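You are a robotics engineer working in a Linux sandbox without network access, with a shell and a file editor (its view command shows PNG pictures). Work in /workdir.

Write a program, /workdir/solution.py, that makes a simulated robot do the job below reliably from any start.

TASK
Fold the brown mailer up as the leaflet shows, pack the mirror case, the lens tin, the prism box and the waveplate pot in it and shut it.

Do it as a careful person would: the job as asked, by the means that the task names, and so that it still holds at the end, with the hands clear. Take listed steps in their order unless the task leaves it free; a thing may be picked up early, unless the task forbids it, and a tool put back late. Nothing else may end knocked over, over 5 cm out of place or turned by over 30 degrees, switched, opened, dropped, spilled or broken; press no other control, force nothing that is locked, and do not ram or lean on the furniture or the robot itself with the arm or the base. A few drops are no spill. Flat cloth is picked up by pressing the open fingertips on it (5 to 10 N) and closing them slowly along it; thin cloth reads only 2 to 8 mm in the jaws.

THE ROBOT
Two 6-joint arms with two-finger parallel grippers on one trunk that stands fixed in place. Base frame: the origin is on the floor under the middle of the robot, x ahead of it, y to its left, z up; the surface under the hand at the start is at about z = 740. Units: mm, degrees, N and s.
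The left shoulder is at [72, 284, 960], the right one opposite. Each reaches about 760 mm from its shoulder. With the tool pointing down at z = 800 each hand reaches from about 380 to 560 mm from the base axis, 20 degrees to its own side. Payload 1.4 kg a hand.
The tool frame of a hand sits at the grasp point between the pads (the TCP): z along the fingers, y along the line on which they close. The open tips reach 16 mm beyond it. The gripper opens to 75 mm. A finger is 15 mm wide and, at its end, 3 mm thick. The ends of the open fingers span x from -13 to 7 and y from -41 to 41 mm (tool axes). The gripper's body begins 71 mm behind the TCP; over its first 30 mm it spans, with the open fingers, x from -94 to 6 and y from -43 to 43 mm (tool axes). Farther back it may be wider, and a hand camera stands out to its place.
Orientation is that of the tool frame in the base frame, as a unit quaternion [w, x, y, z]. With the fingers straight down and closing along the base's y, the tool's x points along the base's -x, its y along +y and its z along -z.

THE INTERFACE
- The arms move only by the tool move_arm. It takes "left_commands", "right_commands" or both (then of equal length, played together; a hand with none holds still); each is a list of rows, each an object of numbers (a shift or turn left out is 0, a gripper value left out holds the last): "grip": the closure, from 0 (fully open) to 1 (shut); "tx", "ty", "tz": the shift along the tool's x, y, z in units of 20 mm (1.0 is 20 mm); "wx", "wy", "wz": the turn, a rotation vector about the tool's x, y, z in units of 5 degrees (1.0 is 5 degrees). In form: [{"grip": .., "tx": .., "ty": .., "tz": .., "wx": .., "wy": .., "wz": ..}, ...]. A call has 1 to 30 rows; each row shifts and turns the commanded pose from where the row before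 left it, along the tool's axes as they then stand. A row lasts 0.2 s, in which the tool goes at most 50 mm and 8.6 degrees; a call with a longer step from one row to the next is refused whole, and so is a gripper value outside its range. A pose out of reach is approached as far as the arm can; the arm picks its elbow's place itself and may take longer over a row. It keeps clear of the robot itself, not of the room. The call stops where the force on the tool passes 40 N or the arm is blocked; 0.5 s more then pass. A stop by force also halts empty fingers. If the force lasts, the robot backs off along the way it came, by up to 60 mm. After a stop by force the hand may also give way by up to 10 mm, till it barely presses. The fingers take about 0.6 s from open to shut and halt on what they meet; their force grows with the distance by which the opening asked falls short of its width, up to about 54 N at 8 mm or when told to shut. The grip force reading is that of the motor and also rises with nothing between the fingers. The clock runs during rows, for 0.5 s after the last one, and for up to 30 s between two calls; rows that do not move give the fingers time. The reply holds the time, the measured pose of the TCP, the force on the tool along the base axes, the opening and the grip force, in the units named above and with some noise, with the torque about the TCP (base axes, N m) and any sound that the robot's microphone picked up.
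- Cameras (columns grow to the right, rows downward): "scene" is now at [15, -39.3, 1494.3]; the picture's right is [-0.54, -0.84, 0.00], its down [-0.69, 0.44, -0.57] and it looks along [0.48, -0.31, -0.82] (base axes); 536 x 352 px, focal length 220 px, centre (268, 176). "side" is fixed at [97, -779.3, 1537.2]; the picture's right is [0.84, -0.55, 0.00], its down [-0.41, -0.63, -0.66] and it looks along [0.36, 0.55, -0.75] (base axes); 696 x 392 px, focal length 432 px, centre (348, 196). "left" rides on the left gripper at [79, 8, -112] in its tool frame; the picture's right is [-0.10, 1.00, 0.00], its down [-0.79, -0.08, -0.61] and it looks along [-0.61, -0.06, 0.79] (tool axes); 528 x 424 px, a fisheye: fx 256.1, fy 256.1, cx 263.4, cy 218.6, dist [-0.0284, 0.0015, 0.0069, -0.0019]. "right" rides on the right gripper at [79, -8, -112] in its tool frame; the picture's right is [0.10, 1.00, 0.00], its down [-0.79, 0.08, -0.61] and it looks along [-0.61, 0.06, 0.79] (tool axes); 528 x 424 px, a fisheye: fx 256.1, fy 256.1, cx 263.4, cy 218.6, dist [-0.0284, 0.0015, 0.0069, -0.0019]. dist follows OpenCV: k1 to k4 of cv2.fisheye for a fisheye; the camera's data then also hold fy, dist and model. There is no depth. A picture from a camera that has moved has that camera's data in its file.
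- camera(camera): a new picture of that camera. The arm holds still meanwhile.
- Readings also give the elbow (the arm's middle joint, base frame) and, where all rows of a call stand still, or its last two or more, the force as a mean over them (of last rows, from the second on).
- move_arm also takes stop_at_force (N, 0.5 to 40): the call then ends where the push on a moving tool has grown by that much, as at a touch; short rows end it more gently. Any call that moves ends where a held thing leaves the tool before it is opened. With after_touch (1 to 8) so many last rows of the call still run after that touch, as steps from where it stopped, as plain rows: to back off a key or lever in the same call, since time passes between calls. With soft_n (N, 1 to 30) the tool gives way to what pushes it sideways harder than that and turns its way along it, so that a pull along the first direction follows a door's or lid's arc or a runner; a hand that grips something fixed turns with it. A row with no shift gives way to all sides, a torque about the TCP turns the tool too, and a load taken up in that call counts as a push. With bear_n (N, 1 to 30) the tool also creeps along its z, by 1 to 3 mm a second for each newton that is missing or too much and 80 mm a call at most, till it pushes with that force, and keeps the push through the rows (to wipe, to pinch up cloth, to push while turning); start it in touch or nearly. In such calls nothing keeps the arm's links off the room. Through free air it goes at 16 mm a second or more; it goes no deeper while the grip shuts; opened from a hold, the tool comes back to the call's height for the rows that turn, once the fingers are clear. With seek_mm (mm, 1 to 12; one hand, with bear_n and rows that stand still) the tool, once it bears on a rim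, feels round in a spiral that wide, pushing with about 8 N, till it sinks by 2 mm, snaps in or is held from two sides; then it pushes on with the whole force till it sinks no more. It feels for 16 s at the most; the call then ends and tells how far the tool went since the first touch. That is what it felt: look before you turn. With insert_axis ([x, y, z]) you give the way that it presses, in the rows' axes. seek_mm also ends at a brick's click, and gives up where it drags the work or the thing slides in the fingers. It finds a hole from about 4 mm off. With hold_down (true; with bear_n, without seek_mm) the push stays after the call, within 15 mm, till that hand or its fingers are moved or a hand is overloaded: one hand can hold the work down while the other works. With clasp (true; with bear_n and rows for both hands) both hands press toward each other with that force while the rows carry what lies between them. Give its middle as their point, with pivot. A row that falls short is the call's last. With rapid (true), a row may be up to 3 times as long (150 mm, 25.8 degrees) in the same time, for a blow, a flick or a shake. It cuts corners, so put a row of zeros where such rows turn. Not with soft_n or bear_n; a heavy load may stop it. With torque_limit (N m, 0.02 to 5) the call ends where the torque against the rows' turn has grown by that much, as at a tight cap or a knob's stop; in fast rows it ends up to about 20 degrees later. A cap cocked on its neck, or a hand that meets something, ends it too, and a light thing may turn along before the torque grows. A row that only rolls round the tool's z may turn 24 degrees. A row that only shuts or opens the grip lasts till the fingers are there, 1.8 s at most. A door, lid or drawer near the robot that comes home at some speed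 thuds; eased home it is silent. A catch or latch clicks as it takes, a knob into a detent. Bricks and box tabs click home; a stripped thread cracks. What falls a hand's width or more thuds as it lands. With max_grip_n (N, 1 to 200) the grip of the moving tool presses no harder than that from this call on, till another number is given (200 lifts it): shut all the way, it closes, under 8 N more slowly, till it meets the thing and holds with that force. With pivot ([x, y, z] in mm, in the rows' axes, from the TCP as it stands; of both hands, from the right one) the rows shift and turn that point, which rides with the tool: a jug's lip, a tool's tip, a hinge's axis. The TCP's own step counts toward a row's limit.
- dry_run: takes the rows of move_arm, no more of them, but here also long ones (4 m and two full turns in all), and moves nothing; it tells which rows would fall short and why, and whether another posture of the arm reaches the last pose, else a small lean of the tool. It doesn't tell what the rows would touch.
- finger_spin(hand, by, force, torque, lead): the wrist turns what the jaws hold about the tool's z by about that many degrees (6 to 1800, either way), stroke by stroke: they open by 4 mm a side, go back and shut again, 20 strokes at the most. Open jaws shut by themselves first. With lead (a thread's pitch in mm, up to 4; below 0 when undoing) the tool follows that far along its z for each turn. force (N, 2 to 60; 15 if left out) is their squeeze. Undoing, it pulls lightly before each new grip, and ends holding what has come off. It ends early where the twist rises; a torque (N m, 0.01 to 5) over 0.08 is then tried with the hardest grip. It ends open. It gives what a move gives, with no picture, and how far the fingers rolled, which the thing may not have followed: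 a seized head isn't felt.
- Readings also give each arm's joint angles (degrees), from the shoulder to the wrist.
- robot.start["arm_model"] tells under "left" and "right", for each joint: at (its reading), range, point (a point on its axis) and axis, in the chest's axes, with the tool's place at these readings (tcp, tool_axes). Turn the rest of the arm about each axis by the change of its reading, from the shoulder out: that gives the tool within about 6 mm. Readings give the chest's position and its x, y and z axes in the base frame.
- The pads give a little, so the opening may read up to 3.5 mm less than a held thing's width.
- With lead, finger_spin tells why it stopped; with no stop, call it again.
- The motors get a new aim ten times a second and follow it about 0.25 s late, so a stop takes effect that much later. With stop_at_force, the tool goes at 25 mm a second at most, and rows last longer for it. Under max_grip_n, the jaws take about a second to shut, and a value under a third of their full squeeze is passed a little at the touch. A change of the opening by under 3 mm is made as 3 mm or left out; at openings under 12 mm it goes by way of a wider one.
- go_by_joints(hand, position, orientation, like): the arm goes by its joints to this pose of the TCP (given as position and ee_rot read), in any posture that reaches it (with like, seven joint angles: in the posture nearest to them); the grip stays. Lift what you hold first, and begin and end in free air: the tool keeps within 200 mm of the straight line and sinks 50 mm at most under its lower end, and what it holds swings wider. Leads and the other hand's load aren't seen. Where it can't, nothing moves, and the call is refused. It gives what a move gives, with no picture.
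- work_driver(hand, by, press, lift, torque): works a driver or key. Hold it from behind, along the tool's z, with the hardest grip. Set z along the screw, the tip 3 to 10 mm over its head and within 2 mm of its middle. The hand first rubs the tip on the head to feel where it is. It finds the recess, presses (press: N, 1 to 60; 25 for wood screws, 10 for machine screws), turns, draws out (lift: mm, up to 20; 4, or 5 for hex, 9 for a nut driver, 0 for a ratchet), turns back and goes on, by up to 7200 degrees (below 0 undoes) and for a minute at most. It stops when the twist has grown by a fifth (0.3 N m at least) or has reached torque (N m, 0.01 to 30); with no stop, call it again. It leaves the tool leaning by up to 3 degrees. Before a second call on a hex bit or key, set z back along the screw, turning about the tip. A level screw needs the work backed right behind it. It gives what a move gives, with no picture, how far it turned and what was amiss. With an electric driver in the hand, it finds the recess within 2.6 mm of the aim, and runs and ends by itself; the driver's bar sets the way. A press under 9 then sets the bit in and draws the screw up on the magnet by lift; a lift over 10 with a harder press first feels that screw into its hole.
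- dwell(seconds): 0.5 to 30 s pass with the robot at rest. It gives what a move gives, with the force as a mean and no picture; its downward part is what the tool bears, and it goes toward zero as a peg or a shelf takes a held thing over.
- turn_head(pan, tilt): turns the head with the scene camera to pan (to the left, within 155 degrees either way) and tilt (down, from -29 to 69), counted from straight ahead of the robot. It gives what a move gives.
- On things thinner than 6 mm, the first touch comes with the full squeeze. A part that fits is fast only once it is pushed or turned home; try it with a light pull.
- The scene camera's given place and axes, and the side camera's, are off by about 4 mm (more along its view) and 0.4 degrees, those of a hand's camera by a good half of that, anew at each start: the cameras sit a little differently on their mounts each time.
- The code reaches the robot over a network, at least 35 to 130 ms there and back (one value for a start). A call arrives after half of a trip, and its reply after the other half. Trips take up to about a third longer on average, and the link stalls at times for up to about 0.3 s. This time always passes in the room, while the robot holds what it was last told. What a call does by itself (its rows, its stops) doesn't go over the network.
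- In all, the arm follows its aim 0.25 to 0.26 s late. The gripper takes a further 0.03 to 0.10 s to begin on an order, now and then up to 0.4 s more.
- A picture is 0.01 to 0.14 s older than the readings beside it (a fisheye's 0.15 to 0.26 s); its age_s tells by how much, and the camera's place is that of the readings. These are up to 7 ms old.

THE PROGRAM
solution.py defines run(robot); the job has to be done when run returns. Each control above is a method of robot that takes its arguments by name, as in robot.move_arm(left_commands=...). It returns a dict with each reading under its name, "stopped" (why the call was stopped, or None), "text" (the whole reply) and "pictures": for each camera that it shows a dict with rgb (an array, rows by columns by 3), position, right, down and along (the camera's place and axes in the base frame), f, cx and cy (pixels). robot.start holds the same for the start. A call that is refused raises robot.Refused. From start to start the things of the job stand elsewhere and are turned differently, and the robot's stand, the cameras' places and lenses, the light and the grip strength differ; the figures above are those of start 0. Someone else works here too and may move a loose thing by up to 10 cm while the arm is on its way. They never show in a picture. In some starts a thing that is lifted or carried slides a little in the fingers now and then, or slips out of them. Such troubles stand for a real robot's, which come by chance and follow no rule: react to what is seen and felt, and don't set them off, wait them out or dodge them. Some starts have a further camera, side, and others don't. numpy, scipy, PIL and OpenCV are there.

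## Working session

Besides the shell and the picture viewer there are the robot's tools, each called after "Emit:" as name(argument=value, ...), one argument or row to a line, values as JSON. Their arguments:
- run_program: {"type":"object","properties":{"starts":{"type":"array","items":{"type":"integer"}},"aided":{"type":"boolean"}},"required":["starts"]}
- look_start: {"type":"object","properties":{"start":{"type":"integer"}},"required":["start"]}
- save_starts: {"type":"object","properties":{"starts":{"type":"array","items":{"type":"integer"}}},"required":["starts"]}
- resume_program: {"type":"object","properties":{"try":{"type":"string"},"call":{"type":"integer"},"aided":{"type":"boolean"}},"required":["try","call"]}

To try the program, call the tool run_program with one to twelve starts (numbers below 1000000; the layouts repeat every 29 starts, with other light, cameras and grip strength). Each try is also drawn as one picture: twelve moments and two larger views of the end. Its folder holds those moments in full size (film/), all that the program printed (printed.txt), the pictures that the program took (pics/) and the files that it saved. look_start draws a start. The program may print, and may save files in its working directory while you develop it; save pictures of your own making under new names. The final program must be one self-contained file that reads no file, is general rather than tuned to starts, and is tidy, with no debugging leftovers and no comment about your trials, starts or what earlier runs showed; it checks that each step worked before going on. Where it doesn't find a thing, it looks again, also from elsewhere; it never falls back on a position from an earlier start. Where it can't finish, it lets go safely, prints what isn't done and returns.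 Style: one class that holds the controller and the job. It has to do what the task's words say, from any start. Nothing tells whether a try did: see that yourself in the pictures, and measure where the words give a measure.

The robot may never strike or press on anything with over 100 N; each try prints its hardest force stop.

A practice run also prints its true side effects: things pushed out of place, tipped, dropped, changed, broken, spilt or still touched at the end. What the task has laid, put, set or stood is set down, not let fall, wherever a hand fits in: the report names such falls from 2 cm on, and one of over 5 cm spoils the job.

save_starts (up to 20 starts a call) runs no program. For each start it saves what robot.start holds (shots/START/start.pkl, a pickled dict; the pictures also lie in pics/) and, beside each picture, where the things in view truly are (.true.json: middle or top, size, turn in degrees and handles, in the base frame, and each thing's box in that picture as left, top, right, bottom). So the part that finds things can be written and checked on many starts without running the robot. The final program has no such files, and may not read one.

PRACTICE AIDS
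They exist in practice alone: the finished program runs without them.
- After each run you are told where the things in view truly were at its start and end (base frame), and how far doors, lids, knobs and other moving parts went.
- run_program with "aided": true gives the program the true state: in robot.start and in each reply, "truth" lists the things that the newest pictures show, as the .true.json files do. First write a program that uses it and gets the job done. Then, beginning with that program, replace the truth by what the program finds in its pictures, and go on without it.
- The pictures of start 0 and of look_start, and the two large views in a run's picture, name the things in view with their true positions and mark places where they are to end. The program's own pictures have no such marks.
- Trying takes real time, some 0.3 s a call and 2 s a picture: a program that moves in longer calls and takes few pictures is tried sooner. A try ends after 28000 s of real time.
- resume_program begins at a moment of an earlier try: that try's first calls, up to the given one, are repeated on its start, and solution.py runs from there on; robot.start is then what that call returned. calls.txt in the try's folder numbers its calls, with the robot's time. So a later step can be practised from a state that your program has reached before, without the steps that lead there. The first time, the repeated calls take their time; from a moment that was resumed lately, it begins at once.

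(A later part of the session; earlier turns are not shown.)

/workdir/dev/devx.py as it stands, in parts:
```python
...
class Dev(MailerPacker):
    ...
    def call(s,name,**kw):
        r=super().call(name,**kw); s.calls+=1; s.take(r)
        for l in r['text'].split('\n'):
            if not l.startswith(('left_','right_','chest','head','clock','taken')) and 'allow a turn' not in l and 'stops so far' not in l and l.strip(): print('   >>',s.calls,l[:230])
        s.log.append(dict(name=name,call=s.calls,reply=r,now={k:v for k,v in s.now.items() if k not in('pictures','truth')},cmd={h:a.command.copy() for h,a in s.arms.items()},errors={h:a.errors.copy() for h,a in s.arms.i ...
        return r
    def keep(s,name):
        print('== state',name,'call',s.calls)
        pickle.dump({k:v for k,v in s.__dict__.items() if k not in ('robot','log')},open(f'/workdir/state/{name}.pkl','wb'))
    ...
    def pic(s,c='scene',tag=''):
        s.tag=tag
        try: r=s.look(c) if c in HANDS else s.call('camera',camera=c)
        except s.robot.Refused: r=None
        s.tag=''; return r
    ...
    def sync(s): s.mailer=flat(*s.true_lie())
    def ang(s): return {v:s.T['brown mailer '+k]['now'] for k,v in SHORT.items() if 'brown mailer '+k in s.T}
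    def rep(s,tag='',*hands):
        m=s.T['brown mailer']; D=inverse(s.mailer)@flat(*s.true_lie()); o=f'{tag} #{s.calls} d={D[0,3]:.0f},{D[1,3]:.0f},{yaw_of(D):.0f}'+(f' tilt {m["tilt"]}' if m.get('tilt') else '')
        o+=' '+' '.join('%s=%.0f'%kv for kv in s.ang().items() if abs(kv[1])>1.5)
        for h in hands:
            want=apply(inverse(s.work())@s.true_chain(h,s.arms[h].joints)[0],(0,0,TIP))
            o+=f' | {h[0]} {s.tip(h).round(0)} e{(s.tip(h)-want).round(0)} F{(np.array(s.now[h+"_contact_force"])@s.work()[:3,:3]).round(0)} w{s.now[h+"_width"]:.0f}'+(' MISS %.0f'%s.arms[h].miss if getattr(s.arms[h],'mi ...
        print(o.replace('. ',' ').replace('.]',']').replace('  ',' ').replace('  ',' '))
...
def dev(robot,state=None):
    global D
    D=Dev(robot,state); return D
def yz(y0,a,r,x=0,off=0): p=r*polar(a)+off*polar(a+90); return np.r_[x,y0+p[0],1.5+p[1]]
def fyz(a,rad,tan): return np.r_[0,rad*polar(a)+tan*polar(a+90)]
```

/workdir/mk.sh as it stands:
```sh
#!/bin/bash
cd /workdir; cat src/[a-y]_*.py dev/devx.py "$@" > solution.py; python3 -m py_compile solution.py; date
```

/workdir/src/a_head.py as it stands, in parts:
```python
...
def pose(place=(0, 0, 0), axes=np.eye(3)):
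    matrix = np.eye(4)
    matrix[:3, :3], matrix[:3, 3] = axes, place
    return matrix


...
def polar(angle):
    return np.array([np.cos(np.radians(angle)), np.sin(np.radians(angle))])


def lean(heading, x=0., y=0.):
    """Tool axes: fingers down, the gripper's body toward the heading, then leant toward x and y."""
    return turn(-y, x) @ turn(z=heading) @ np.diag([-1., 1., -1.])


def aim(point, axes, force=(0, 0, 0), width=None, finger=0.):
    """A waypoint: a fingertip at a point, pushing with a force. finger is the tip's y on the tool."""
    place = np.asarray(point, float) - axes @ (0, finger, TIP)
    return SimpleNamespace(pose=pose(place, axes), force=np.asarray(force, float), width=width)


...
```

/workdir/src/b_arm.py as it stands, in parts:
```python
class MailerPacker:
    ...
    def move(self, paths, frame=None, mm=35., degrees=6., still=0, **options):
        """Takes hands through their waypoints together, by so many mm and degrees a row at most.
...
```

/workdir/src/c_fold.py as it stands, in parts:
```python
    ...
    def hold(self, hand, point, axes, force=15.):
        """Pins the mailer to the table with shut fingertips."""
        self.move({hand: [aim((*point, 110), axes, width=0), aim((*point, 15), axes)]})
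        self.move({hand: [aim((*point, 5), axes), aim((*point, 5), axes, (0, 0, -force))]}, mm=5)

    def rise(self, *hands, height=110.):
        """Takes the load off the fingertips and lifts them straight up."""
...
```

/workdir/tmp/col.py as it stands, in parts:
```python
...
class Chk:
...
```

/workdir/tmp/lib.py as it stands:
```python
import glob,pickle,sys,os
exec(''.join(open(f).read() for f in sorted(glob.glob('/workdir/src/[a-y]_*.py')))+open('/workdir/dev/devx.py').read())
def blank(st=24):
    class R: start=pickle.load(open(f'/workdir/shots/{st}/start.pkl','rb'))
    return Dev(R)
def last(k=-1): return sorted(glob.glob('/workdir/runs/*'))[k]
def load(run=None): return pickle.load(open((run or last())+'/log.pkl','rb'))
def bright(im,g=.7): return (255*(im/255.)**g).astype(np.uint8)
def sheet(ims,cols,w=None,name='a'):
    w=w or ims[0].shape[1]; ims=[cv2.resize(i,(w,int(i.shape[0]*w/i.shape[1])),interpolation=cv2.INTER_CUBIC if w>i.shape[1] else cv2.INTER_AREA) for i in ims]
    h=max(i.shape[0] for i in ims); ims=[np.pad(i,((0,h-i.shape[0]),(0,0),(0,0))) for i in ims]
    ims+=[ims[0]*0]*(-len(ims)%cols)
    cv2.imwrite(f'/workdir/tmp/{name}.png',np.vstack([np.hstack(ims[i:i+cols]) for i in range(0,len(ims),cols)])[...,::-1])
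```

```bash
cd /workdir
cat > dev/e18.py <<'E'
def job(robot):
    s=dev(robot,'s24'); F,L='right','left'
    H=lambda f:aim((10,105,5),lean(180,0,25),f)
    N=8; w=30; A=lambda p,f=(0,0,0),a=0:aim(p,lean(180,0,-12+a/2),f,w,w/2)
    s.move({F:[A((35,-138,15))]})
    s.move({F:[A((35,-135,2)),A((35,-135,2),(0,0,-3)),A((35,-129,2),(0,4,-3)),A((35,-129,2),(0,N,-1))],L:[H((0,0,-15))]*3+[H((0,-4,-17))]},mm=4,still=1)
    s.move({F:[A(yz(66.4,180-a,195.4,35),fyz(180-a,-N,-min(2,.7+a/9)),a) for a in (4,8,16,24,30)]},mm=8); s.rep('lift',F)
    s.move({F:[A(yz(66.4,180-a,195.4,35),fyz(180-a,-n,-t),a) for a,n,t in ((22,6,1.2),(14,4,.6),(7,2,0))]+[A(yz(66.4,173,215,35))],L:[H((0,-3,-16)),H((0,0,-15))]},mm=12); s.rep('down',F); s.keep('t24')
    s.rise(L,height=30); s.rise(F,height=50)
    s.move({L:[aim((0,340,80),lean(180,0,50))]})
    s.hold(F,(30,-18),lean(180,0,-35),18); s.rep('hold',F)
    P=lambda a,r,l,f,off=4:aim(yz(66.4,a,r,0,-off),lean(180,0,l),fyz(a,0,f),0)
    s.move({L:[aim((0,335,25),lean(180,0,55)),aim((0,330,5),lean(180,0,55)),aim((0,303,5),lean(180,0,55))]},mm=12); s.rep('under',L)
    for a,r,l,f in ((12,236,55,.6),(22,232,55,1),(35,228,60,1.2),(50,225,60,1.2),(70,220,58,1.2),(88,210,50,1.2),(92,130,42,2),(110,125,35,2),(125,125,30,2)):
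        s.move({L:[P(a,r,l,f)]},mm=15); s.rep('push %d'%a,L)
        if s.ang()['BW']<a-25: return
    s.pic('side')
    s.move({F:[aim((30,-18,10),lean(180,0,-35)),aim((30,-120,60),lean(180,0,-45)),aim((30,-260,100),lean(180,0,-35))]},mm=25); s.rep('away',F,L)
    for a,r,l,f in ((140,120,25,2),(155,120,20,2),(170,120,15,2),(150,120,20,1.4),(130,120,28,.9),(110,120,35,.4),(90,120,40,0),(70,120,50,0)):
        s.move({L:[P(a,r,l,f)]},mm=15); s.rep('push %d'%a,L)
    s.pic('side'); s.keep('v24')
E
./mk.sh dev/e18.py
```

```text
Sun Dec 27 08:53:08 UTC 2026
```

Emit:
resume_program(
  try="runs/025_start24",
  call=44,
  aided=true,
)

```text
start 24: the program ran to its end; ended at 134 s after 30 calls; force stops 0; side effects: none; picture: runs/028_start24/film.png
truly, at the start (base frame, mm): brown mailer middle [378.0, -29.0, 741.0], turned -79.0 degrees; mirror case middle [577.0, 299.0, 749.0], turned -42.0 degrees; brown mailer inside top [382.0, -28.0, 743.0], turned -79.0 degrees; lens tin middle [486.0, 336.0, 749.0], turned 67.0 degrees; prism box middle [292.0, -280.0, 749.0], turned 128.0 degrees; waveplate pot middle [483.0, -475.0, 749.0], turned -160.0 degrees; brown mailer left outer wall middle [351.0, 108.0, 741.0], turned to 0.0 degrees (shut 90.0, open 0.0); brown mailer left wall top middle [345.0, 143.0, 741.0], turned to 0.0 degrees (shut 90.0, open 0.0); brown mailer right front ear middle [308.0, -180.0, 741.0], turned to -0.0 degrees (shut 90.0, open 0.0); brown mailer left front ear middle [257.0, 85.0, 741.0], turned to -0.0 degrees (shut 90.0, open 0.0); brown mailer left inner wall middle [338.0, 176.0, 741.0], turned to 0.0 degrees (shut 90.0, open 0.0); brown mailer front wall middle [282.0, -48.0, 741.0], turned to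 0.0 degrees (shut 90.0, open 0.0); brown mailer right outer wall middle [404.0, -167.0, 741.0], turned to 0.0 degrees (shut 90.0, open 0.0); brown mailer right wall top middle [411.0, -201.0, 741.0], turned to 0.0 degrees (shut 90.0, open 0.0); brown mailer left back ear middle [447.0, 122.0, 741.0], turned to 0.0 degrees (shut 90.0, open 0.0); brown mailer right inner wall middle [417.0, -235.0, 741.0], turned to 0.0 degrees (shut 90.0, open 0.0)
truly, at the end (base frame, mm): brown mailer middle [389.0, -44.0, 741.0], turned -12.0 degrees; mirror case middle [577.0, 299.0, 749.0], turned -42.0 degrees; brown mailer inside top [390.0, -40.0, 743.0], turned -12.0 degrees; lens tin middle [484.0, 331.0, 749.0], turned 67.0 degrees; prism box middle [292.0, -280.0, 749.0], turned 128.0 degrees; waveplate pot middle [483.0, -475.0, 749.0], turned -160.0 degrees; brown mailer lid middle [403.0, 19.0, 867.0], turned to 22.5 degrees (shut 90.0, open 0.0); brown mailer back wall middle [405.0, 26.0, 773.0], turned to 79.3 degrees (shut 90.0, open 0.0); brown mailer tuck flap middle [399.0, 1.0, 958.0], turned to -1.2 degrees (shut 90.0, open 0.0); brown mailer left lid wing middle [286.0, 45.0, 869.0], turned to 0.2 degrees (shut 90.0, open 0.0); brown mailer right lid wing middle [521.0, -7.0, 869.0], turned to 0.2 degrees (shut 90.0, open 0.0); brown mailer left back ear middle [273.0, 56.0, 771.0], turned to -1.2 degrees (shut 90.0, open 0.0); brown mailer right back ear middle [537.0, -2.0, 771.0], turned to -1.2 degrees (shut 90.0, open 0.0); brown mailer front wall middle [368.0, -140.0, 742.0], turned to 0.8 degrees (shut 90.0, open 0.0); brown mailer left front ear middle [237.0, -110.0, 742.0], turned to 0.1 degrees (shut 90.0, open 0.0); brown mailer left outer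 wall middle [253.0, -14.0, 742.0], turned to 0.0 degrees (shut 90.0, open 0.0)
truly, parts that move: brown mailer left outer wall turns from 90 (shut) to 0 (open) degrees: 0 at the start, 0 to 0.8 on the way, 0 at the end; brown mailer left wall top turns from 90 (shut) to 0 (open) degrees: 0 at the start, -0.9 to 0 on the way, -0.8 at the end; brown mailer right front ear turns from 90 (shut) to 0 (open) degrees: -0 at the start, -0 to 0.1 on the way, 0.1 at the end; brown mailer left front ear turns from 90 (shut) to 0 (open) degrees: -0 at the start, -0 to 0.2 on the way, 0.1 at the end; brown mailer left inner wall turns from 90 (shut) to 0 (open) degrees: 0 at the start, -0.9 to 0 on the way, -0.9 at the end; brown mailer front wall turns from 90 (shut) to 0 (open) degrees: 0 at the start, 0 to 8.1 on the way, 0.8 at the end; brown mailer right outer wall turns from 90 (shut) to 0 (open) degrees: 0 at the start, 0 to 0.5 on the way, 0 at the end; brown mailer right wall top turns from 90 (shut) to 0 (open) degrees: 0 at the start, 0 to 0 on the way, 0 at the end
lift #47 d=0,7,0 tilt 26 FW=8 BW=25 | r [ 37 -91 96] e[ 2 -3 -2] F[ 1 -9 2] w31
down #48 d=-0,1,0 tilt 6 BW=6 | r [ 35 -134 29] e[-0 -1 -2] F[-1 -0 0] w31
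== state t24 call 48
hold #53 d=0,-0,0 BW=6 | r [ 29 -16 5] e[-1 2 0] F[-0 -0 20] w0
under #54 d=0,-0,0 BW=6 | l [ 6 302 4] e[ 6 -1 -1] F[1 0 1] w0
push 12 #55 d=0,-0,0 BW=12 LID=3 | l [ 3 299 48] e[3 1 1] F[-3 3 -2] w0 MISS 1
push 22 #56 d=0,-0,0 BW=18 LID=7 | l [ 3 286 85] e[3 3 0] F[-3 3 -2] w0 MISS 2
push 35 #57 d=0,-0,0 BW=25 LID=12 TK=3 | l [ 3 258 129] e[2 3 1] F[-2 4 -2] w0 MISS 4
push 50 #58 d=0,-0,0 BW=40 LID=12 TK=3 | l [ 3 216 169] e[ 3 3 -2] F[-2 2 -1] w0 MISS 2
push 70 #59 d=0,-0,0 BW=60 LID=12 TK=3 | l [ -1 146 205] e[-1 1 -2] F[-3 3 1] w0
push 88 #60 d=0,-0,0 BW=79 LID=11 TK=3 | l [ 1 79 208] e[ 1 1 -3] F[-1 2 -1] w0
push 92 #61 d=0,-0,0 BW=88 LID=8 | l [ 1 64 134] e[ 1 -2 2] F[2 2 1] w0
push 110 #62 d=0,-0,0 BW=105 LID=8 | l [ 0 27 122] e[ 0 -0 1] F[-0 2 1] w0
push 125 #63 d=0,-0,0 BW=120 LID=2 TK=-2 | l [ -0 3 112] e[-0 5 6] F[2 4 3] w0
away #65 d=-0,-9,-1 BW=118 LID=4 | r [ 29 -261 100] e[-1 -1 0] F[-0 -0 -1] w0 | l [ 0 -3 111] e[ 0 -1 5] F[2 2 2] w0
push 140 #66 d=-1,-9,-1 BW=133 LID=4 | l [ 2 -26 86] e[ 2 -3 4] F[4 1 2] w0
push 155 #67 d=-1,-11,0 BW=138 LID=18 LBE=-4 RBE=-4 | l [ 1 -41 68] e[ 1 -0 12] F[3 3 5] w0
push 170 #68 d=-1,-11,0 BW=141 LID=49 LBE=-4 RBE=-9 | l [ 1 -47 37] e[ 1 4 10] F[2 3 5] w0
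push 150 #69 d=-1,-11,0 BW=134 LID=31 | l [ -0 -39 64] e[-0 -3 -1] F[-4 -2 0] w0
push 130 #70 d=-1,-11,-1 BW=114 LID=27 | l [-0 -9 94] e[-0 -1 -2] F[-0 -1 0] w0
push 110 #71 d=-1,-13,0 BW=93 LID=24 | l [ 4 30 113] e[ 4 1 -3] F[ 2 0 -0] w0
push 90 #72 d=-1,-13,0 BW=79 LID=22 | l [ 1 71 120] e[ 1 1 -1] F[-2 -1 -0] w0
push 70 #73 d=-1,-13,0 BW=79 LID=22 | l [ 1 112 112] e[ 1 1 -1] F[ 3 -1 0] w0
== state v24 call 74
```

```bash
cd /workdir
cat > dev/e19.py <<'E'
def job(robot):
    s=dev(robot,'t24'); F,L='right','left'
    H=lambda f:aim((10,105,5),lean(180,0,25),f)
    s.move({F:[aim((35,-150,25),lean(180,0,-50),width=0),aim((35,-142,5),lean(180,0,-52)),aim((35,-116,5),lean(180,0,-52))]},mm=12); s.rep('under',F)
    def K(t,a,r,l,f): return aim(yz(66.4,180-t,132.8,35)+yz(0,180-t-a,r,0,4)-(0,0,1.5),lean(180,0,l),fyz(180-t-a,0,-f))
    for t,a,r,l,f in ((15,3,46,-52,1.2),(25,10,45,-52,3),(25,30,45,-55,5),(25,50,47,-50,5),(25,62,48,-45,5)):
        s.move({F:[K(t,a,r,l,f)],L:[H((0,-f/2,-17))]},mm=12); s.rep(f'hook {t} {a}',F)
    s.move({F:[K(20,45,48,-50,1.5),K(6,32,48,-55,0),K(6,25,90,-55,0)],L:[H((0,0,-15))]},mm=15); s.rep('off',F); s.keep('u24')
    s.rise(L,height=30); s.rise(F,height=90)
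    s.move({L:[aim((0,340,80),lean(180,0,50))]})
    s.hold(F,(30,-15),lean(180,0,-35),18); s.rep('hold',F)
    P=lambda a,r,l,f,off=4,rad=0:aim(yz(66.4,a,r,0,-off),lean(180,0,l),fyz(a,rad,f),0)
    s.move({L:[aim((0,335,25),lean(180,0,55)),aim((0,330,5),lean(180,0,55)),aim((0,303,5),lean(180,0,55))]},mm=12); s.rep('under',L)
    s.move({L:[P(*v) for v in ((12,236,55,.6),(22,232,55,1),(35,228,57,1.2),(50,215,60,1.2),(65,190,60,1.4),(75,130,55,1.9))]},mm=20); s.rep('push',L)
    for v in ((82,50,48,4),(100,50,38,5),(120,50,30,5),(132,50,25,5,4,-1)):
        s.move({L:[P(*v)]},mm=15); s.rep('push %d'%v[0],L)
        if s.ang()['BW']<v[0]-25: return
    s.pic('side')
    s.move({F:[aim((30,-15,6),lean(180,0,-35)),aim((30,-25,22),lean(180,0,-38)),aim((30,-140,95),lean(180,0,-45)),aim((30,-260,120),lean(180,0,-35))]},mm=25); s.rep('away',F,L)
    for v in ((142,50,20,7,4,-1.5),(150,50,18,8,4,-1.5),(156,50,15,8,4,-1),(140,50,20,4),(120,50,30,2.5),(100,50,35,1),(80,50,45,0),(60,60,50,0)):
        s.move({L:[P(*v)]},mm=15); s.rep('push %d'%v[0],L)
    s.pic('side'); s.keep('v24')
E
./mk.sh dev/e19.py
```

```text
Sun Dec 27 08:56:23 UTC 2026
```

Emit:
resume_program(
  try="runs/028_start24",
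  call=48,
  aided=true,
)

```text
start 24: the program ran to its end; ended at 139 s after 29 calls; force stops 0; side effects: none; picture: runs/029_start24/film.png
truly, at the start (base frame, mm): brown mailer middle [378.0, -29.0, 741.0], turned -79.0 degrees; mirror case middle [577.0, 299.0, 749.0], turned -42.0 degrees; brown mailer inside top [382.0, -28.0, 743.0], turned -79.0 degrees; lens tin middle [486.0, 336.0, 749.0], turned 67.0 degrees; prism box middle [292.0, -280.0, 749.0], turned 128.0 degrees; waveplate pot middle [483.0, -475.0, 749.0], turned -160.0 degrees; brown mailer left outer wall middle [351.0, 108.0, 741.0], turned to 0.0 degrees (shut 90.0, open 0.0); brown mailer left wall top middle [345.0, 143.0, 741.0], turned to 0.0 degrees (shut 90.0, open 0.0); brown mailer right front ear middle [308.0, -180.0, 741.0], turned to -0.0 degrees (shut 90.0, open 0.0); brown mailer left front ear middle [257.0, 85.0, 741.0], turned to -0.0 degrees (shut 90.0, open 0.0); brown mailer left inner wall middle [338.0, 176.0, 741.0], turned to 0.0 degrees (shut 90.0, open 0.0); brown mailer front wall middle [282.0, -48.0, 741.0], turned to 0.0 degrees (shut 90.0, open 0.0); brown mailer right outer wall middle [404.0, -167.0, 741.0], turned to 0.0 degrees (shut 90.0, open 0.0); brown mailer right wall top middle [411.0, -201.0, 741.0], turned to 0.0 degrees (shut 90.0, open 0.0); brown mailer left back ear middle [447.0, 122.0, 741.0], turned to 0.0 degrees (shut 90.0, open 0.0); brown mailer right inner wall middle [417.0, -235.0, 741.0], turned to 0.0 degrees (shut 90.0, open 0.0)
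truly, at the end (base frame, mm): brown mailer middle [390.0, -44.0, 741.0], turned -12.0 degrees; mirror case middle [577.0, 299.0, 749.0], turned -42.0 degrees; brown mailer inside top [391.0, -41.0, 743.0], turned -12.0 degrees; lens tin middle [486.0, 336.0, 749.0], turned 67.0 degrees; prism box middle [292.0, -280.0, 749.0], turned 128.0 degrees; waveplate pot middle [483.0, -475.0, 749.0], turned -160.0 degrees; brown mailer back wall middle [406.0, 27.0, 773.0], turned to 78.3 degrees (shut 90.0, open 0.0); brown mailer lid middle [410.0, 45.0, 867.0], turned to 0.4 degrees (shut 90.0, open 0.0); brown mailer left lid wing middle [292.0, 72.0, 868.0], turned to 0.2 degrees (shut 90.0, open 0.0); brown mailer right lid wing middle [527.0, 20.0, 868.0], turned to 0.2 degrees (shut 90.0, open 0.0); brown mailer left back ear middle [274.0, 56.0, 771.0], turned to -0.8 degrees (shut 90.0, open 0.0); brown mailer right back ear middle [537.0, -2.0, 771.0], turned to -0.8 degrees (shut 90.0, open 0.0); brown mailer tuck flap middle [414.0, 64.0, 958.0], turned to -1.0 degrees (shut 90.0, open 0.0); brown mailer front wall middle [369.0, -138.0, 753.0], turned to 21.2 degrees (shut 90.0, open 0.0); brown mailer left outer wall middle [253.0, -14.0, 742.0], turned to 0.3 degrees (shut 90.0, open 0.0); brown mailer right outer wall middle [526.0, -75.0, 742.0], turned to 0.0 degrees (shut 90.0, open 0.0)
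truly, parts that move: brown mailer left outer wall turns from 90 (shut) to 0 (open) degrees: 0 at the start, -0.2 to 0.8 on the way, 0.3 at the end; brown mailer left wall top turns from 90 (shut) to 0 (open) degrees: 0 at the start, -1.2 to 0 on the way, -0.5 at the end; brown mailer right front ear turns from 90 (shut) to 0 (open) degrees: -0 at the start, -0 to 0.1 on the way, 0.1 at the end; brown mailer left front ear turns from 90 (shut) to 0 (open) degrees: -0 at the start, -0 to 0.2 on the way, 0.2 at the end; brown mailer left inner wall turns from 90 (shut) to 0 (open) degrees: 0 at the start, -1.2 to 0 on the way, -1.2 at the end; brown mailer front wall turns from 90 (shut) to 0 (open) degrees: 0 at the start, 0 to 49.1 on the way, 21.2 at the end; brown mailer right outer wall turns from 90 (shut) to 0 (open) degrees: 0 at the start, 0 to 0.5 on the way, 0 at the end; brown mailer right wall top turns from 90 (shut) to 0 (open) degrees: 0 at the start, 0 to 0 on the way, 0 at the end
under #49 d=-0,1,0 tilt 6 BW=6 | r [ 35 -119 2] e[ 0 -3 -3] F[-1 -2 0] w0
hook 15 3 #50 d=0,4,0 tilt 18 FW=2 BW=18 | r [ 36 -109 45] e[ 1 -2 -1] F[-0 -2 -2] w0
hook 25 10 #51 d=0,7,0 tilt 26 FW=11 BW=26 | r [ 36 -92 80] e[ 1 1 -0] F[-0 -3 -4] w0
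hook 25 30 #52 d=0,7,0 tilt 26 FW=19 BW=26 | r [ 36 -85 88] e[ 1 -2 -4] F[-2 -6 -4] w0
hook 25 50 #53 d=0,7,0 tilt 26 FW=32 BW=26 | r [ 37 -77 93] e[ 2 -7 -9] F[ 1 -8 -3] w0
hook 25 62 #54 d=0,7,0 tilt 26 FW=49 BW=26 | r [ 37 -66 98] e[ 2 -5 -7] F[ 1 -6 -2] w0
off #55 d=-0,1,0 tilt 9 FW=22 BW=9 | r [ 35 -144 57] e[-0 0 -1] F[ 0 1 -1] w0
== state u24 call 55
hold #60 d=0,-0,0 FW=21 BW=9 | r [ 32 -13 5] e[ 2 2 -0] F[-1 0 21] w0
under #61 d=0,-0,0 FW=21 BW=9 | l [ 2 303 7] e[2 0 2] F[ 3 -1 0] w0
push #62 d=0,-0,0 FW=21 BW=71 LID=9 | l [ -2 103 138] e[-2 -1 12] F[1 1 0] w0
push 82 #63 d=0,-0,0 FW=21 BW=86 | l [-2 72 63] e[-2 -5 13] F[2 4 4] w0
push 100 #64 d=0,-0,0 FW=21 BW=108 | l [-2 49 61] e[ -2 -12 10] F[-2 3 1] w0
push 120 #65 d=0,-0,0 FW=21 BW=122 LID=-2 | l [-2 35 56] e[ -2 -10 9] F[1 4 4] w0
push 132 #66 d=0,-0,0 FW=21 BW=127 LID=-9 | l [-2 30 53] e[-2 -6 12] F[3 4 7] w0
away #68 d=0,-0,0 FW=21 BW=134 | r [ 31 -259 120] e[1 1 0] F[-1 1 -0] w0 | l [-2 24 48] e[ -2 -12 7] F[1 1 4] w0
push 142 #69 d=0,-0,0 FW=21 BW=138 LBE=-3 RBE=-2 | l [-2 21 46] e[-2 -8 10] F[2 4 8] w0
push 150 #70 d=0,-0,0 FW=21 BW=140 LBE=-7 RBE=-6 | l [-2 19 44] e[-2 -6 14] F[ 2 4 11] w0
push 156 #71 d=0,-0,0 FW=21 BW=142 LBE=-11 RBE=-11 | l [-2 18 43] e[-2 -5 17] F[ 2 4 11] w0
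push 140 #72 d=0,-0,0 FW=21 BW=142 LBE=-13 RBE=-13 | l [-2 19 42] e[ -2 -12 5] F[-2 -1 4] w0
push 120 #73 d=0,-0,0 FW=21 BW=126 | l [-1 36 48] e[-1 -9 2] F[-1 -1 0] w0
push 100 #74 d=-0,-7,0 FW=21 BW=94 | l [ 0 59 51] e[ 0 -3 -1] F[-2 0 -1] w0
push 80 #75 d=-0,-12,0 FW=21 BW=78 | l [-3 80 51] e[-3 1 1] F[-0 -0 1] w0
push 60 #76 d=-0,-12,0 FW=21 BW=78 | l [ 1 100 51] e[ 1 0 -0] F[ 2 -1 -0] w0
== state v24 call 77
```

```bash
cd /workdir && cat > dev/e20.py <<'E'
def job(robot):
    s=dev(robot,'v24'); F,L='right','left'; s.pic(); s.sync()
    s.move({L:[aim((60,130,70),lean(180,0,40)),aim((200,150,150),lean(180,0,10)),aim((200,0,150),lean(180,15,0)),aim((100,10,100),lean(180,30,0))]})
    s.hold(L,(55,12),lean(180,30,0),18); s.rep('hold',L)
    P=lambda a,r,l,f,rad=0:aim(yz(-66.4,180-a,r,-50,4),lean(180,0,l),fyz(180-a,rad,-f),0)
    s.move({F:[aim((-50,-160,50),lean(180,0,-50),width=0),aim((-50,-145,6),lean(180,0,-52)),aim((-50,-115,6),lean(180,0,-52))]},mm=20); s.rep('under',F)
    for v in ((35,52,-55,3),(60,52,-52,5),(90,54,-42,5),(120,54,-33,5),(140,54,-30,8)):
        s.move({F:[P(*v)]},mm=12); s.rep('push %d'%v[0],F)
    back=[P(130,54,-30,3),P(100,54,-38,1.5),P(70,54,-45,0)]; fwd=[P(100,54,-38,2),P(130,54,-30,5)]
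    for f,t in ((8,0),(8,15),(12,0),(16,0)):
        s.move({F:fwd*(f>8 or t>0)+[P(150,54,-30,f)]},mm=12,still=1)
        if t: s.call('dwell',seconds=t)
        s.rep(f'press {f} {t}',F)
        s.move({F:back},mm=12); s.rep('  back',F)
    s.call('dwell',seconds=20); s.rep('later')
    s.rise(F,height=150); s.rise(L,height=20); s.move({L:[aim((110,10,100),lean(180,30,0)),aim((200,60,200),lean(180,0,0))]}); s.pic('side'); s.keep('x24')
E
./mk.sh dev/e20.py
```

```text
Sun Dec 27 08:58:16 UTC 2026
```

Emit:
resume_program(
  try="runs/029_start24",
  call=77,
  aided=true,
)

```text
start 24: the program ran to its end; ended at 214 s after 24 calls; force stops 0; side effects: wj mailer is still touched; picture: runs/030_start24/film.png
truly, at the start (base frame, mm): brown mailer middle [378.0, -29.0, 741.0], turned -79.0 degrees; mirror case middle [577.0, 299.0, 749.0], turned -42.0 degrees; brown mailer inside top [382.0, -28.0, 743.0], turned -79.0 degrees; lens tin middle [486.0, 336.0, 749.0], turned 67.0 degrees; prism box middle [292.0, -280.0, 749.0], turned 128.0 degrees; waveplate pot middle [483.0, -475.0, 749.0], turned -160.0 degrees; brown mailer left outer wall middle [351.0, 108.0, 741.0], turned to 0.0 degrees (shut 90.0, open 0.0); brown mailer left wall top middle [345.0, 143.0, 741.0], turned to 0.0 degrees (shut 90.0, open 0.0); brown mailer right front ear middle [308.0, -180.0, 741.0], turned to -0.0 degrees (shut 90.0, open 0.0); brown mailer left front ear middle [257.0, 85.0, 741.0], turned to -0.0 degrees (shut 90.0, open 0.0); brown mailer left inner wall middle [338.0, 176.0, 741.0], turned to 0.0 degrees (shut 90.0, open 0.0); brown mailer front wall middle [282.0, -48.0, 741.0], turned to 0.0 degrees (shut 90.0, open 0.0); brown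 mailer right outer wall middle [404.0, -167.0, 741.0], turned to 0.0 degrees (shut 90.0, open 0.0); brown mailer right wall top middle [411.0, -201.0, 741.0], turned to 0.0 degrees (shut 90.0, open 0.0); brown mailer left back ear middle [447.0, 122.0, 741.0], turned to 0.0 degrees (shut 90.0, open 0.0); brown mailer right inner wall middle [417.0, -235.0, 741.0], turned to 0.0 degrees (shut 90.0, open 0.0)
truly, at the end (base frame, mm): brown mailer middle [395.0, -10.0, 741.0], turned 3.0 degrees; mirror case middle [577.0, 299.0, 749.0], turned -42.0 degrees; brown mailer inside top [394.0, -6.0, 743.0], turned 3.0 degrees; lens tin middle [486.0, 336.0, 749.0], turned 67.0 degrees; prism box middle [292.0, -280.0, 749.0], turned 128.0 degrees; waveplate pot middle [483.0, -475.0, 749.0], turned -160.0 degrees; brown mailer left outer wall middle [255.0, -18.0, 742.0], turned to 0.2 degrees (shut 90.0, open 0.0); brown mailer left back ear middle [256.0, 57.0, 771.0], turned to -0.7 degrees (shut 90.0, open 0.0); brown mailer back wall middle [390.0, 65.0, 772.0], turned to 74.6 degrees (shut 90.0, open 0.0); brown mailer left wall top middle [220.0, -20.0, 742.0], turned to -0.2 degrees (shut 90.0, open 0.0); brown mailer left front ear middle [265.0, -108.0, 760.0], turned to 0.1 degrees (shut 90.0, open 0.0); brown mailer front wall middle [400.0, -101.0, 761.0], turned to 37.6 degrees (shut 90.0, open 0.0); brown mailer left inner wall middle [186.0, -22.0, 742.0], turned to -0.3 degrees (shut 90.0, open 0.0); brown mailer left lid wing middle [268.0, 84.0, 867.0], turned to 0.2 degrees (shut 90.0, open 0.0); brown mailer lid middle [389.0, 90.0, 865.0], turned to 0.3 degrees (shut 90.0, open 0.0); brown mailer right front ear middle [534.0, -92.0, 760.0], turned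 to 0.0 degrees (shut 90.0, open 0.0)
truly, parts that move: brown mailer left outer wall turns from 90 (shut) to 0 (open) degrees: 0 at the start, -0.2 to 0.9 on the way, 0.2 at the end; brown mailer left wall top turns from 90 (shut) to 0 (open) degrees: 0 at the start, -1.2 to 0 on the way, -0.2 at the end; brown mailer right front ear turns from 90 (shut) to 0 (open) degrees: -0 at the start, -0 to 0.1 on the way, 0 at the end; brown mailer left front ear turns from 90 (shut) to 0 (open) degrees: -0 at the start, -0 to 0.2 on the way, 0.1 at the end; brown mailer left inner wall turns from 90 (shut) to 0 (open) degrees: 0 at the start, -1.2 to 0 on the way, -0.3 at the end; brown mailer front wall turns from 90 (shut) to 0 (open) degrees: 0 at the start, 0 to 75.4 on the way, 37.6 at the end; brown mailer right outer wall turns from 90 (shut) to 0 (open) degrees: 0 at the start, 0 to 0.5 on the way, 0 at the end; brown mailer right wall top turns from 90 (shut) to 0 (open) degrees: 0 at the start, 0 to 0 on the way, 0 at the end
   >> 81 left hand out of reach, approached as far as the arm can: row 5 (row 5: the arm would meet the robot's body; short by 12.0 mm and 2.0 degrees)
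hold #81 d=0,0,0 FW=21 BW=78 | l [59 12 6] e[0 0 0] F[ 1 1 11] w0
under #82 d=0,0,0 FW=22 BW=78 | r [ -51 -118 5] e[-1 -3 -1] F[-2 -2 -1] w0
push 35 #83 d=0,0,0 FW=40 BW=78 | r [ -50 -111 25] e[-0 0 -3] F[-3 -1 -4] w0
push 60 #84 d=4,7,3 tilt 2 FW=48 BW=77 | r [-59 -95 40] e[-9 1 -5] F[-2 -3 -5] w0
push 90 #85 d=8,17,8 tilt 3 FW=56 BW=77 | r [-71 -73 47] e[-21 -2 -8] F[-4 -3 -5] w0
push 120 #86 d=3,31,14 FW=68 BW=76 | r [-70 -46 43] e[-20 -3 -7] F[-1 -4 -1] w0
push 140 #87 d=2,35,15 FW=75 BW=75 | r [-61 -33 29] e[-11 -6 -10] F[-1 -6 2] w0
press 8 0 #88 d=2,35,15 FW=75 BW=75 | r [-55 -33 15] e[ -5 -12 -17] F[ 1 -5 3] w0
 back #89 d=2,35,15 FW=38 BW=75 | r [-49 -90 47] e[ 1 -1 -4] F[-0 0 -1] w0
press 8 15 #91 d=2,35,15 FW=38 BW=75 | r [-44 -21 13] e[ 6 0 -19] F[ 1 -0 1] w0
 back #92 d=2,35,15 FW=38 BW=75 | r [-53 -89 51] e[-3 0 0] F[-0 1 0] w0
press 12 0 #93 d=2,35,15 FW=38 BW=75 | r [-39 -23 5] e[ 11 -1 -27] F[ 0 -0 -0] w0
 back #94 d=2,35,15 FW=38 BW=75 | r [-52 -89 49] e[-2 -0 -2] F[-1 1 0] w0
press 16 0 #95 d=2,35,15 FW=38 BW=75 | r [-39 -22 4] e[ 11 -0 -28] F[ 1 -2 4] w0
 back #96 d=2,35,15 FW=38 BW=75 | r [-53 -88 51] e[-3 0 -0] F[ 0 -0 1] w0
later #97 d=2,35,16 FW=38 BW=75
   >> 100 left hand out of reach, approached as far as the arm can: row 1 (row 1: the arm would meet the robot's body; short by 27.0 mm and 0.0 degrees)
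== state x24 call 101
```

```bash
cd /workdir
cat > tmp/t.py <<'E'
exec(open('/workdir/tmp/col.py').read())
Z=(0,0,0)
c=Chk(400,30,180)
H=aim((30,8,4),lean(180,0,8),Z,0)
for a,l in ((25,-52),(130,-42),(158,-42)):
    c(f'over {a}',{'FW':a,'BW':78},left=aim(yz(-66.4,180-a,54,-20,4),lean(180,-0,l),Z,0),right=H)
c(f'over',{'FW':25,'BW':88},right=H)
E
python3 tmp/t.py
python3 - <<'E'
t=open('/workdir/dev/e20.py').read()
t=t.replace("aim((200,150,150),lean(180,0,10)),aim((200,0,150),lean(180,15,0)),aim((100,10,100),lean(180,30,0))]","aim((60,200,290),lean(180,0,10)),aim((30,0,290),lean(180,0,0))]")
t=t.replace("s.hold(L,(55,12),lean(180,30,0),18)","s.hold(L,(30,8),lean(180,0,8),19)").replace("r,-50,4","r,-10,4").replace("(-50,-1","(-10,-1").replace("-30,","-42,").replace("-33,","-42,").replace("-38,","-42,")
t=t.replace("s.rise(L,height=20); s.move({L:[aim((110,10,100),lean(180,30,0)),aim((200,60,200),lean(180,0,0))]});","s.rise(L,height=280);")
t=t.replace("s.rep('push %d'%v[0],F)","s.rep('push %d'%v[0],F)\n        if s.ang()['FW']<v[0]-30: return")
open('/workdir/dev/e20.py','w').write(t)
E
./mk.sh dev/e20.py
```

```text
over 25 | l q[ 1 51 98 29 38 2] tip-FW:-1 fing-FW:1 | r q[40 54 78 43 84 40] tip-B:1
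over 130 | l q[16 44 97 24 50 21] | r q[40 54 78 43 84 40] tip-B:1 | hands 30
over 158 | l q[18 48 97 20 50 23] tip-FW:2 | r q[40 54 78 43 84 40] tip-B:1 | hands 22
over | r q[40 54 78 43 84 40] tip-B:1 body-LID:-0 cyl-LID:7 cyl-TK:-1 arm-TK:-1 | hands 22
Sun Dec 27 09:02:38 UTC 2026
```

Emit:
resume_program(
  try="runs/029_start24",
  call=77,
  aided=true,
)

```text
start 24: the program ran to its end; ended at 217 s after 23 calls; force stops 0; side effects: none; picture: runs/031_start24/film.png
truly, at the start (base frame, mm): brown mailer middle [378.0, -29.0, 741.0], turned -79.0 degrees; mirror case middle [577.0, 299.0, 749.0], turned -42.0 degrees; brown mailer inside top [382.0, -28.0, 743.0], turned -79.0 degrees; lens tin middle [486.0, 336.0, 749.0], turned 67.0 degrees; prism box middle [292.0, -280.0, 749.0], turned 128.0 degrees; waveplate pot middle [483.0, -475.0, 749.0], turned -160.0 degrees; brown mailer left outer wall middle [351.0, 108.0, 741.0], turned to 0.0 degrees (shut 90.0, open 0.0); brown mailer left wall top middle [345.0, 143.0, 741.0], turned to 0.0 degrees (shut 90.0, open 0.0); brown mailer right front ear middle [308.0, -180.0, 741.0], turned to -0.0 degrees (shut 90.0, open 0.0); brown mailer left front ear middle [257.0, 85.0, 741.0], turned to -0.0 degrees (shut 90.0, open 0.0); brown mailer left inner wall middle [338.0, 176.0, 741.0], turned to 0.0 degrees (shut 90.0, open 0.0); brown mailer front wall middle [282.0, -48.0, 741.0], turned to 0.0 degrees (shut 90.0, open 0.0); brown mailer right outer wall middle [404.0, -167.0, 741.0], turned to 0.0 degrees (shut 90.0, open 0.0); brown mailer right wall top middle [411.0, -201.0, 741.0], turned to 0.0 degrees (shut 90.0, open 0.0); brown mailer left back ear middle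 [447.0, 122.0, 741.0], turned to 0.0 degrees (shut 90.0, open 0.0); brown mailer right inner wall middle [417.0, -235.0, 741.0], turned to 0.0 degrees (shut 90.0, open 0.0)
truly, at the end (base frame, mm): brown mailer middle [390.0, -44.0, 741.0], turned -12.0 degrees; mirror case middle [577.0, 299.0, 749.0], turned -42.0 degrees; brown mailer inside top [391.0, -40.0, 743.0], turned -12.0 degrees; lens tin middle [486.0, 336.0, 749.0], turned 67.0 degrees; prism box middle [292.0, -280.0, 749.0], turned 128.0 degrees; waveplate pot middle [483.0, -475.0, 749.0], turned -160.0 degrees; brown mailer front wall middle [375.0, -110.0, 773.0], turned to 87.8 degrees (shut 90.0, open 0.0); brown mailer tuck flap middle [414.0, 65.0, 958.0], turned to -1.0 degrees (shut 90.0, open 0.0); brown mailer right front ear middle [504.0, -146.0, 771.0], turned to -14.4 degrees (shut 90.0, open 0.0); brown mailer lid middle [410.0, 46.0, 867.0], turned to 0.3 degrees (shut 90.0, open 0.0); brown mailer left front ear middle [243.0, -88.0, 771.0], turned to -14.4 degrees (shut 90.0, open 0.0); brown mailer left lid wing middle [292.0, 73.0, 868.0], turned to 0.2 degrees (shut 90.0, open 0.0); brown mailer back wall middle [406.0, 27.0, 772.0], turned to 78.2 degrees (shut 90.0, open 0.0); brown mailer right lid wing middle [528.0, 21.0, 868.0], turned to 0.2 degrees (shut 90.0, open 0.0); brown mailer right outer wall middle [527.0, -74.0, 742.0], turned to 0.0 degrees (shut 90.0, open 0.0); brown mailer left outer wall middle [253.0, -14.0, 742.0], turned to 0.2 degrees (shut 90.0, open 0.0)
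truly, parts that move: brown mailer left outer wall turns from 90 (shut) to 0 (open) degrees: 0 at the start, 0 to 0.3 on the way, 0.2 at the end; brown mailer left wall top turns from 90 (shut) to 0 (open) degrees: 0 at the start, -0.2 to 0 on the way, -0.2 at the end; brown mailer right front ear turns from 90 (shut) to 0 (open) degrees: -0 at the start, -31 to 0.1 on the way, -14.4 at the end; brown mailer left front ear turns from 90 (shut) to 0 (open) degrees: -0 at the start, -31 to 0.1 on the way, -14.4 at the end; brown mailer left inner wall turns from 90 (shut) to 0 (open) degrees: 0 at the start, 0 to 0 on the way, 0 at the end; brown mailer front wall turns from 90 (shut) to 0 (open) degrees: 0 at the start, 0 to 148.1 on the way, 87.8 at the end; brown mailer right outer wall turns from 90 (shut) to 0 (open) degrees: 0 at the start, 0 to 0 on the way, 0 at the end; brown mailer right wall top turns from 90 (shut) to 0 (open) degrees: 0 at the start, 0 to 0 on the way, 0 at the end
hold #81 d=0,0,0 FW=21 BW=78 | l [30 6 8] e[-0 -2 3] F[-2 -0 22] w0
under #82 d=0,0,0 FW=24 BW=78 | r [ -11 -118 6] e[-1 -3 0] F[-1 -3 -0] w0
push 35 #83 d=0,0,0 FW=40 BW=78 | r [ -10 -111 26] e[ 0 0 -2] F[-3 -0 -5] w0
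push 60 #84 d=0,0,0 FW=62 BW=78 | r [ -9 -95 39] e[ 1 1 -5] F[-2 -4 -6] w0
push 90 #85 d=0,0,0 FW=91 BW=78 | r [ -9 -73 49] e[ 1 -2 -6] F[-1 -4 -3] w0
push 120 #86 d=0,0,0 FW=121 BW=78 | r [ -9 -45 46] e[ 1 -2 -5] F[ 1 -5 2] w0
push 140 #87 d=0,0,0 FW=138 BW=78 LFE=-6 RFE=-6 | r [ -9 -32 36] e[ 1 -4 -3] F[ 2 -7 7] w0
press 8 0 #88 d=0,0,0 FW=144 BW=78 LFE=-18 RFE=-18 | r [ -9 -29 32] e[ 1 -7 0] F[ 2 -8 11] w0
 back #89 d=0,0,0 FW=75 BW=78 LFE=-5 RFE=-5 | r [-11 -88 49] e[-1 0 -2] F[0 0 0] w0
press 8 15 #91 d=0,0,0 FW=146 BW=78 LFE=-27 RFE=-27 | r [-10 -27 31] e[ 0 -5 -1] F[ 0 -6 9] w0
 back #92 d=0,0,0 FW=87 BW=78 LFE=-12 RFE=-12 | r [-12 -89 49] e[-2 -0 -2] F[-0 1 0] w0
press 12 0 #93 d=0,0,0 FW=147 BW=78 LFE=-28 RFE=-28 | r [-12 -23 32] e[-2 -2 0] F[ 0 -6 11] w0
 back #94 d=0,0,0 FW=87 BW=78 LFE=-13 RFE=-13 | r [-10 -89 49] e[ 0 -0 -2] F[ 1 1 -1] w0
press 16 0 #95 d=0,0,0 FW=148 BW=78 LFE=-31 RFE=-31 | r [-10 -24 30] e[-0 -3 -2] F[-0 -8 14] w0
 back #96 d=0,0,0 FW=88 BW=78 LFE=-14 RFE=-14 | r [-11 -88 50] e[-1 0 -1] F[0 1 1] w0
later #97 d=0,0,0 FW=88 BW=78 LFE=-14 RFE=-14
== state x24 call 100
```

```bash
cd /workdir
cat > tmp/t.py <<'E'
exec(open('/workdir/tmp/col.py').read())
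Z=(0,0,0)
c=Chk(390,0,-90)
def ear(e,f,r,z,off): u=np.array([polar(f)[0],-e*polar(f)[1]]); n=np.array([polar(f)[1],e*polar(f)[0]]); return np.r_[np.array([104.8,e*66.4])+r*u+off*n,z]
H=aim((-65,-5,4),lean(0,-25,0),Z,0)
B={'FW':87,'BW':85,'LFE':88,'LBE':88}
for f,hd,lx,ly,off in ((-35,20,0,-18,8),(0,25,5,-18,5),(45,50,14,-14,5),(90,85,20,0,5),(125,95,15,10,7),(155,95,8,10,9)):
    c(f'F {f}',{**B,'RFE':max(f,-14)},left=H,right=aim(ear(-1,f,45,20,off),lean(hd,lx,ly),Z,0))
for f,hd,lx,ly,off in ((-35,90,42,5,9),(0,100,42,0,9),(30,135,45,-5,8),(60,170,45,-10,7),(90,180,40,-15,7),(125,180,30,-22,6),(155,180,20,-28,5)):
    c(f'B {f}',{**B,'RFE':88,'RBE':max(f,-14)},left=H,right=aim(ear(1,f,45,20,off),lean(hd,lx,ly),Z,0))
E
python3 tmp/t.py
```

```text
F -35 | l q[ 31 37 109 20 69 -56] tip-B:-1 | r q[ 33 10 150 4 100 101]
F 0 | l q[ 31 37 109 20 69 -56] tip-B:-1 | r q[ 23 13 147 0 92 88] tip-RFE:-1 fing-RFE:-1
F 45 | l q[ 31 37 109 20 69 -56] tip-B:-1 | r q[ 17 22 134 6 81 59] tip-RFE:0 fing-RFE:0
F 90 | l q[ 31 37 109 20 69 -56] tip-B:-1 | r q[ 19 37 109 27 71 26] tip-RFE:1 fing-RFE:2 body-LID:7 body-RW:-1
F 125 | l q[ 31 37 109 20 69 -56] tip-B:-1 | r q[25 46 91 45 72 19] tip-RFE:1 fing-RFE:2 body-LID:-1 body-RW:-1 cyl-LID:10 cyl-RW:3 | hands 78
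F 155 | l q[ 31 37 109 20 69 -56] tip-B:-1 | r q[30 47 88 49 78 25] tip-RFE:1 fing-RFE:3 body-LID:0 body-RW:-1 cyl-TK:3 | hands 49
B -35 | l q[ 31 37 109 20 69 -56] tip-B:-1 | r q[ 5 66 61 54 48 4]
B 0 | l q[ 31 37 109 20 69 -56] tip-B:-1 | r q[ 4 54 82 39 48 -4] tip-RBE:-1 fing-RBE:-1
B 30 | l q[ 31 37 109 20 69 -56] tip-B:-1 | r q[ 6 42 104 21 46 -33] tip-RBE:1 fing-RBE:1 fing-RW:2 body-RW:-1
B 60 | l q[ 31 37 109 20 69 -56] tip-B:-1 | r q[ 12 32 123 1 49 -60] tip-RBE:-1 fing-RBE:-1 body-RW:6
B 90 | l q[ 31 37 109 20 69 -56] tip-B:-1 | r q[ 19 28 131 -10 59 -62] tip-RBE:1 fing-RBE:1
B 125 | l q[ 31 37 109 20 69 -56] tip-B:-1 | r q[ 30 28 130 -14 76 -56] tip-RBE:1 fing-RFE:-1 fing-RBE:1 | hands 58
B 155 | l q[ 31 37 109 20 69 -56] tip-B:-1 | r q[ 37 32 123 -10 91 -53] tip-RBE:2 body-RFE:10 | hands 23
```

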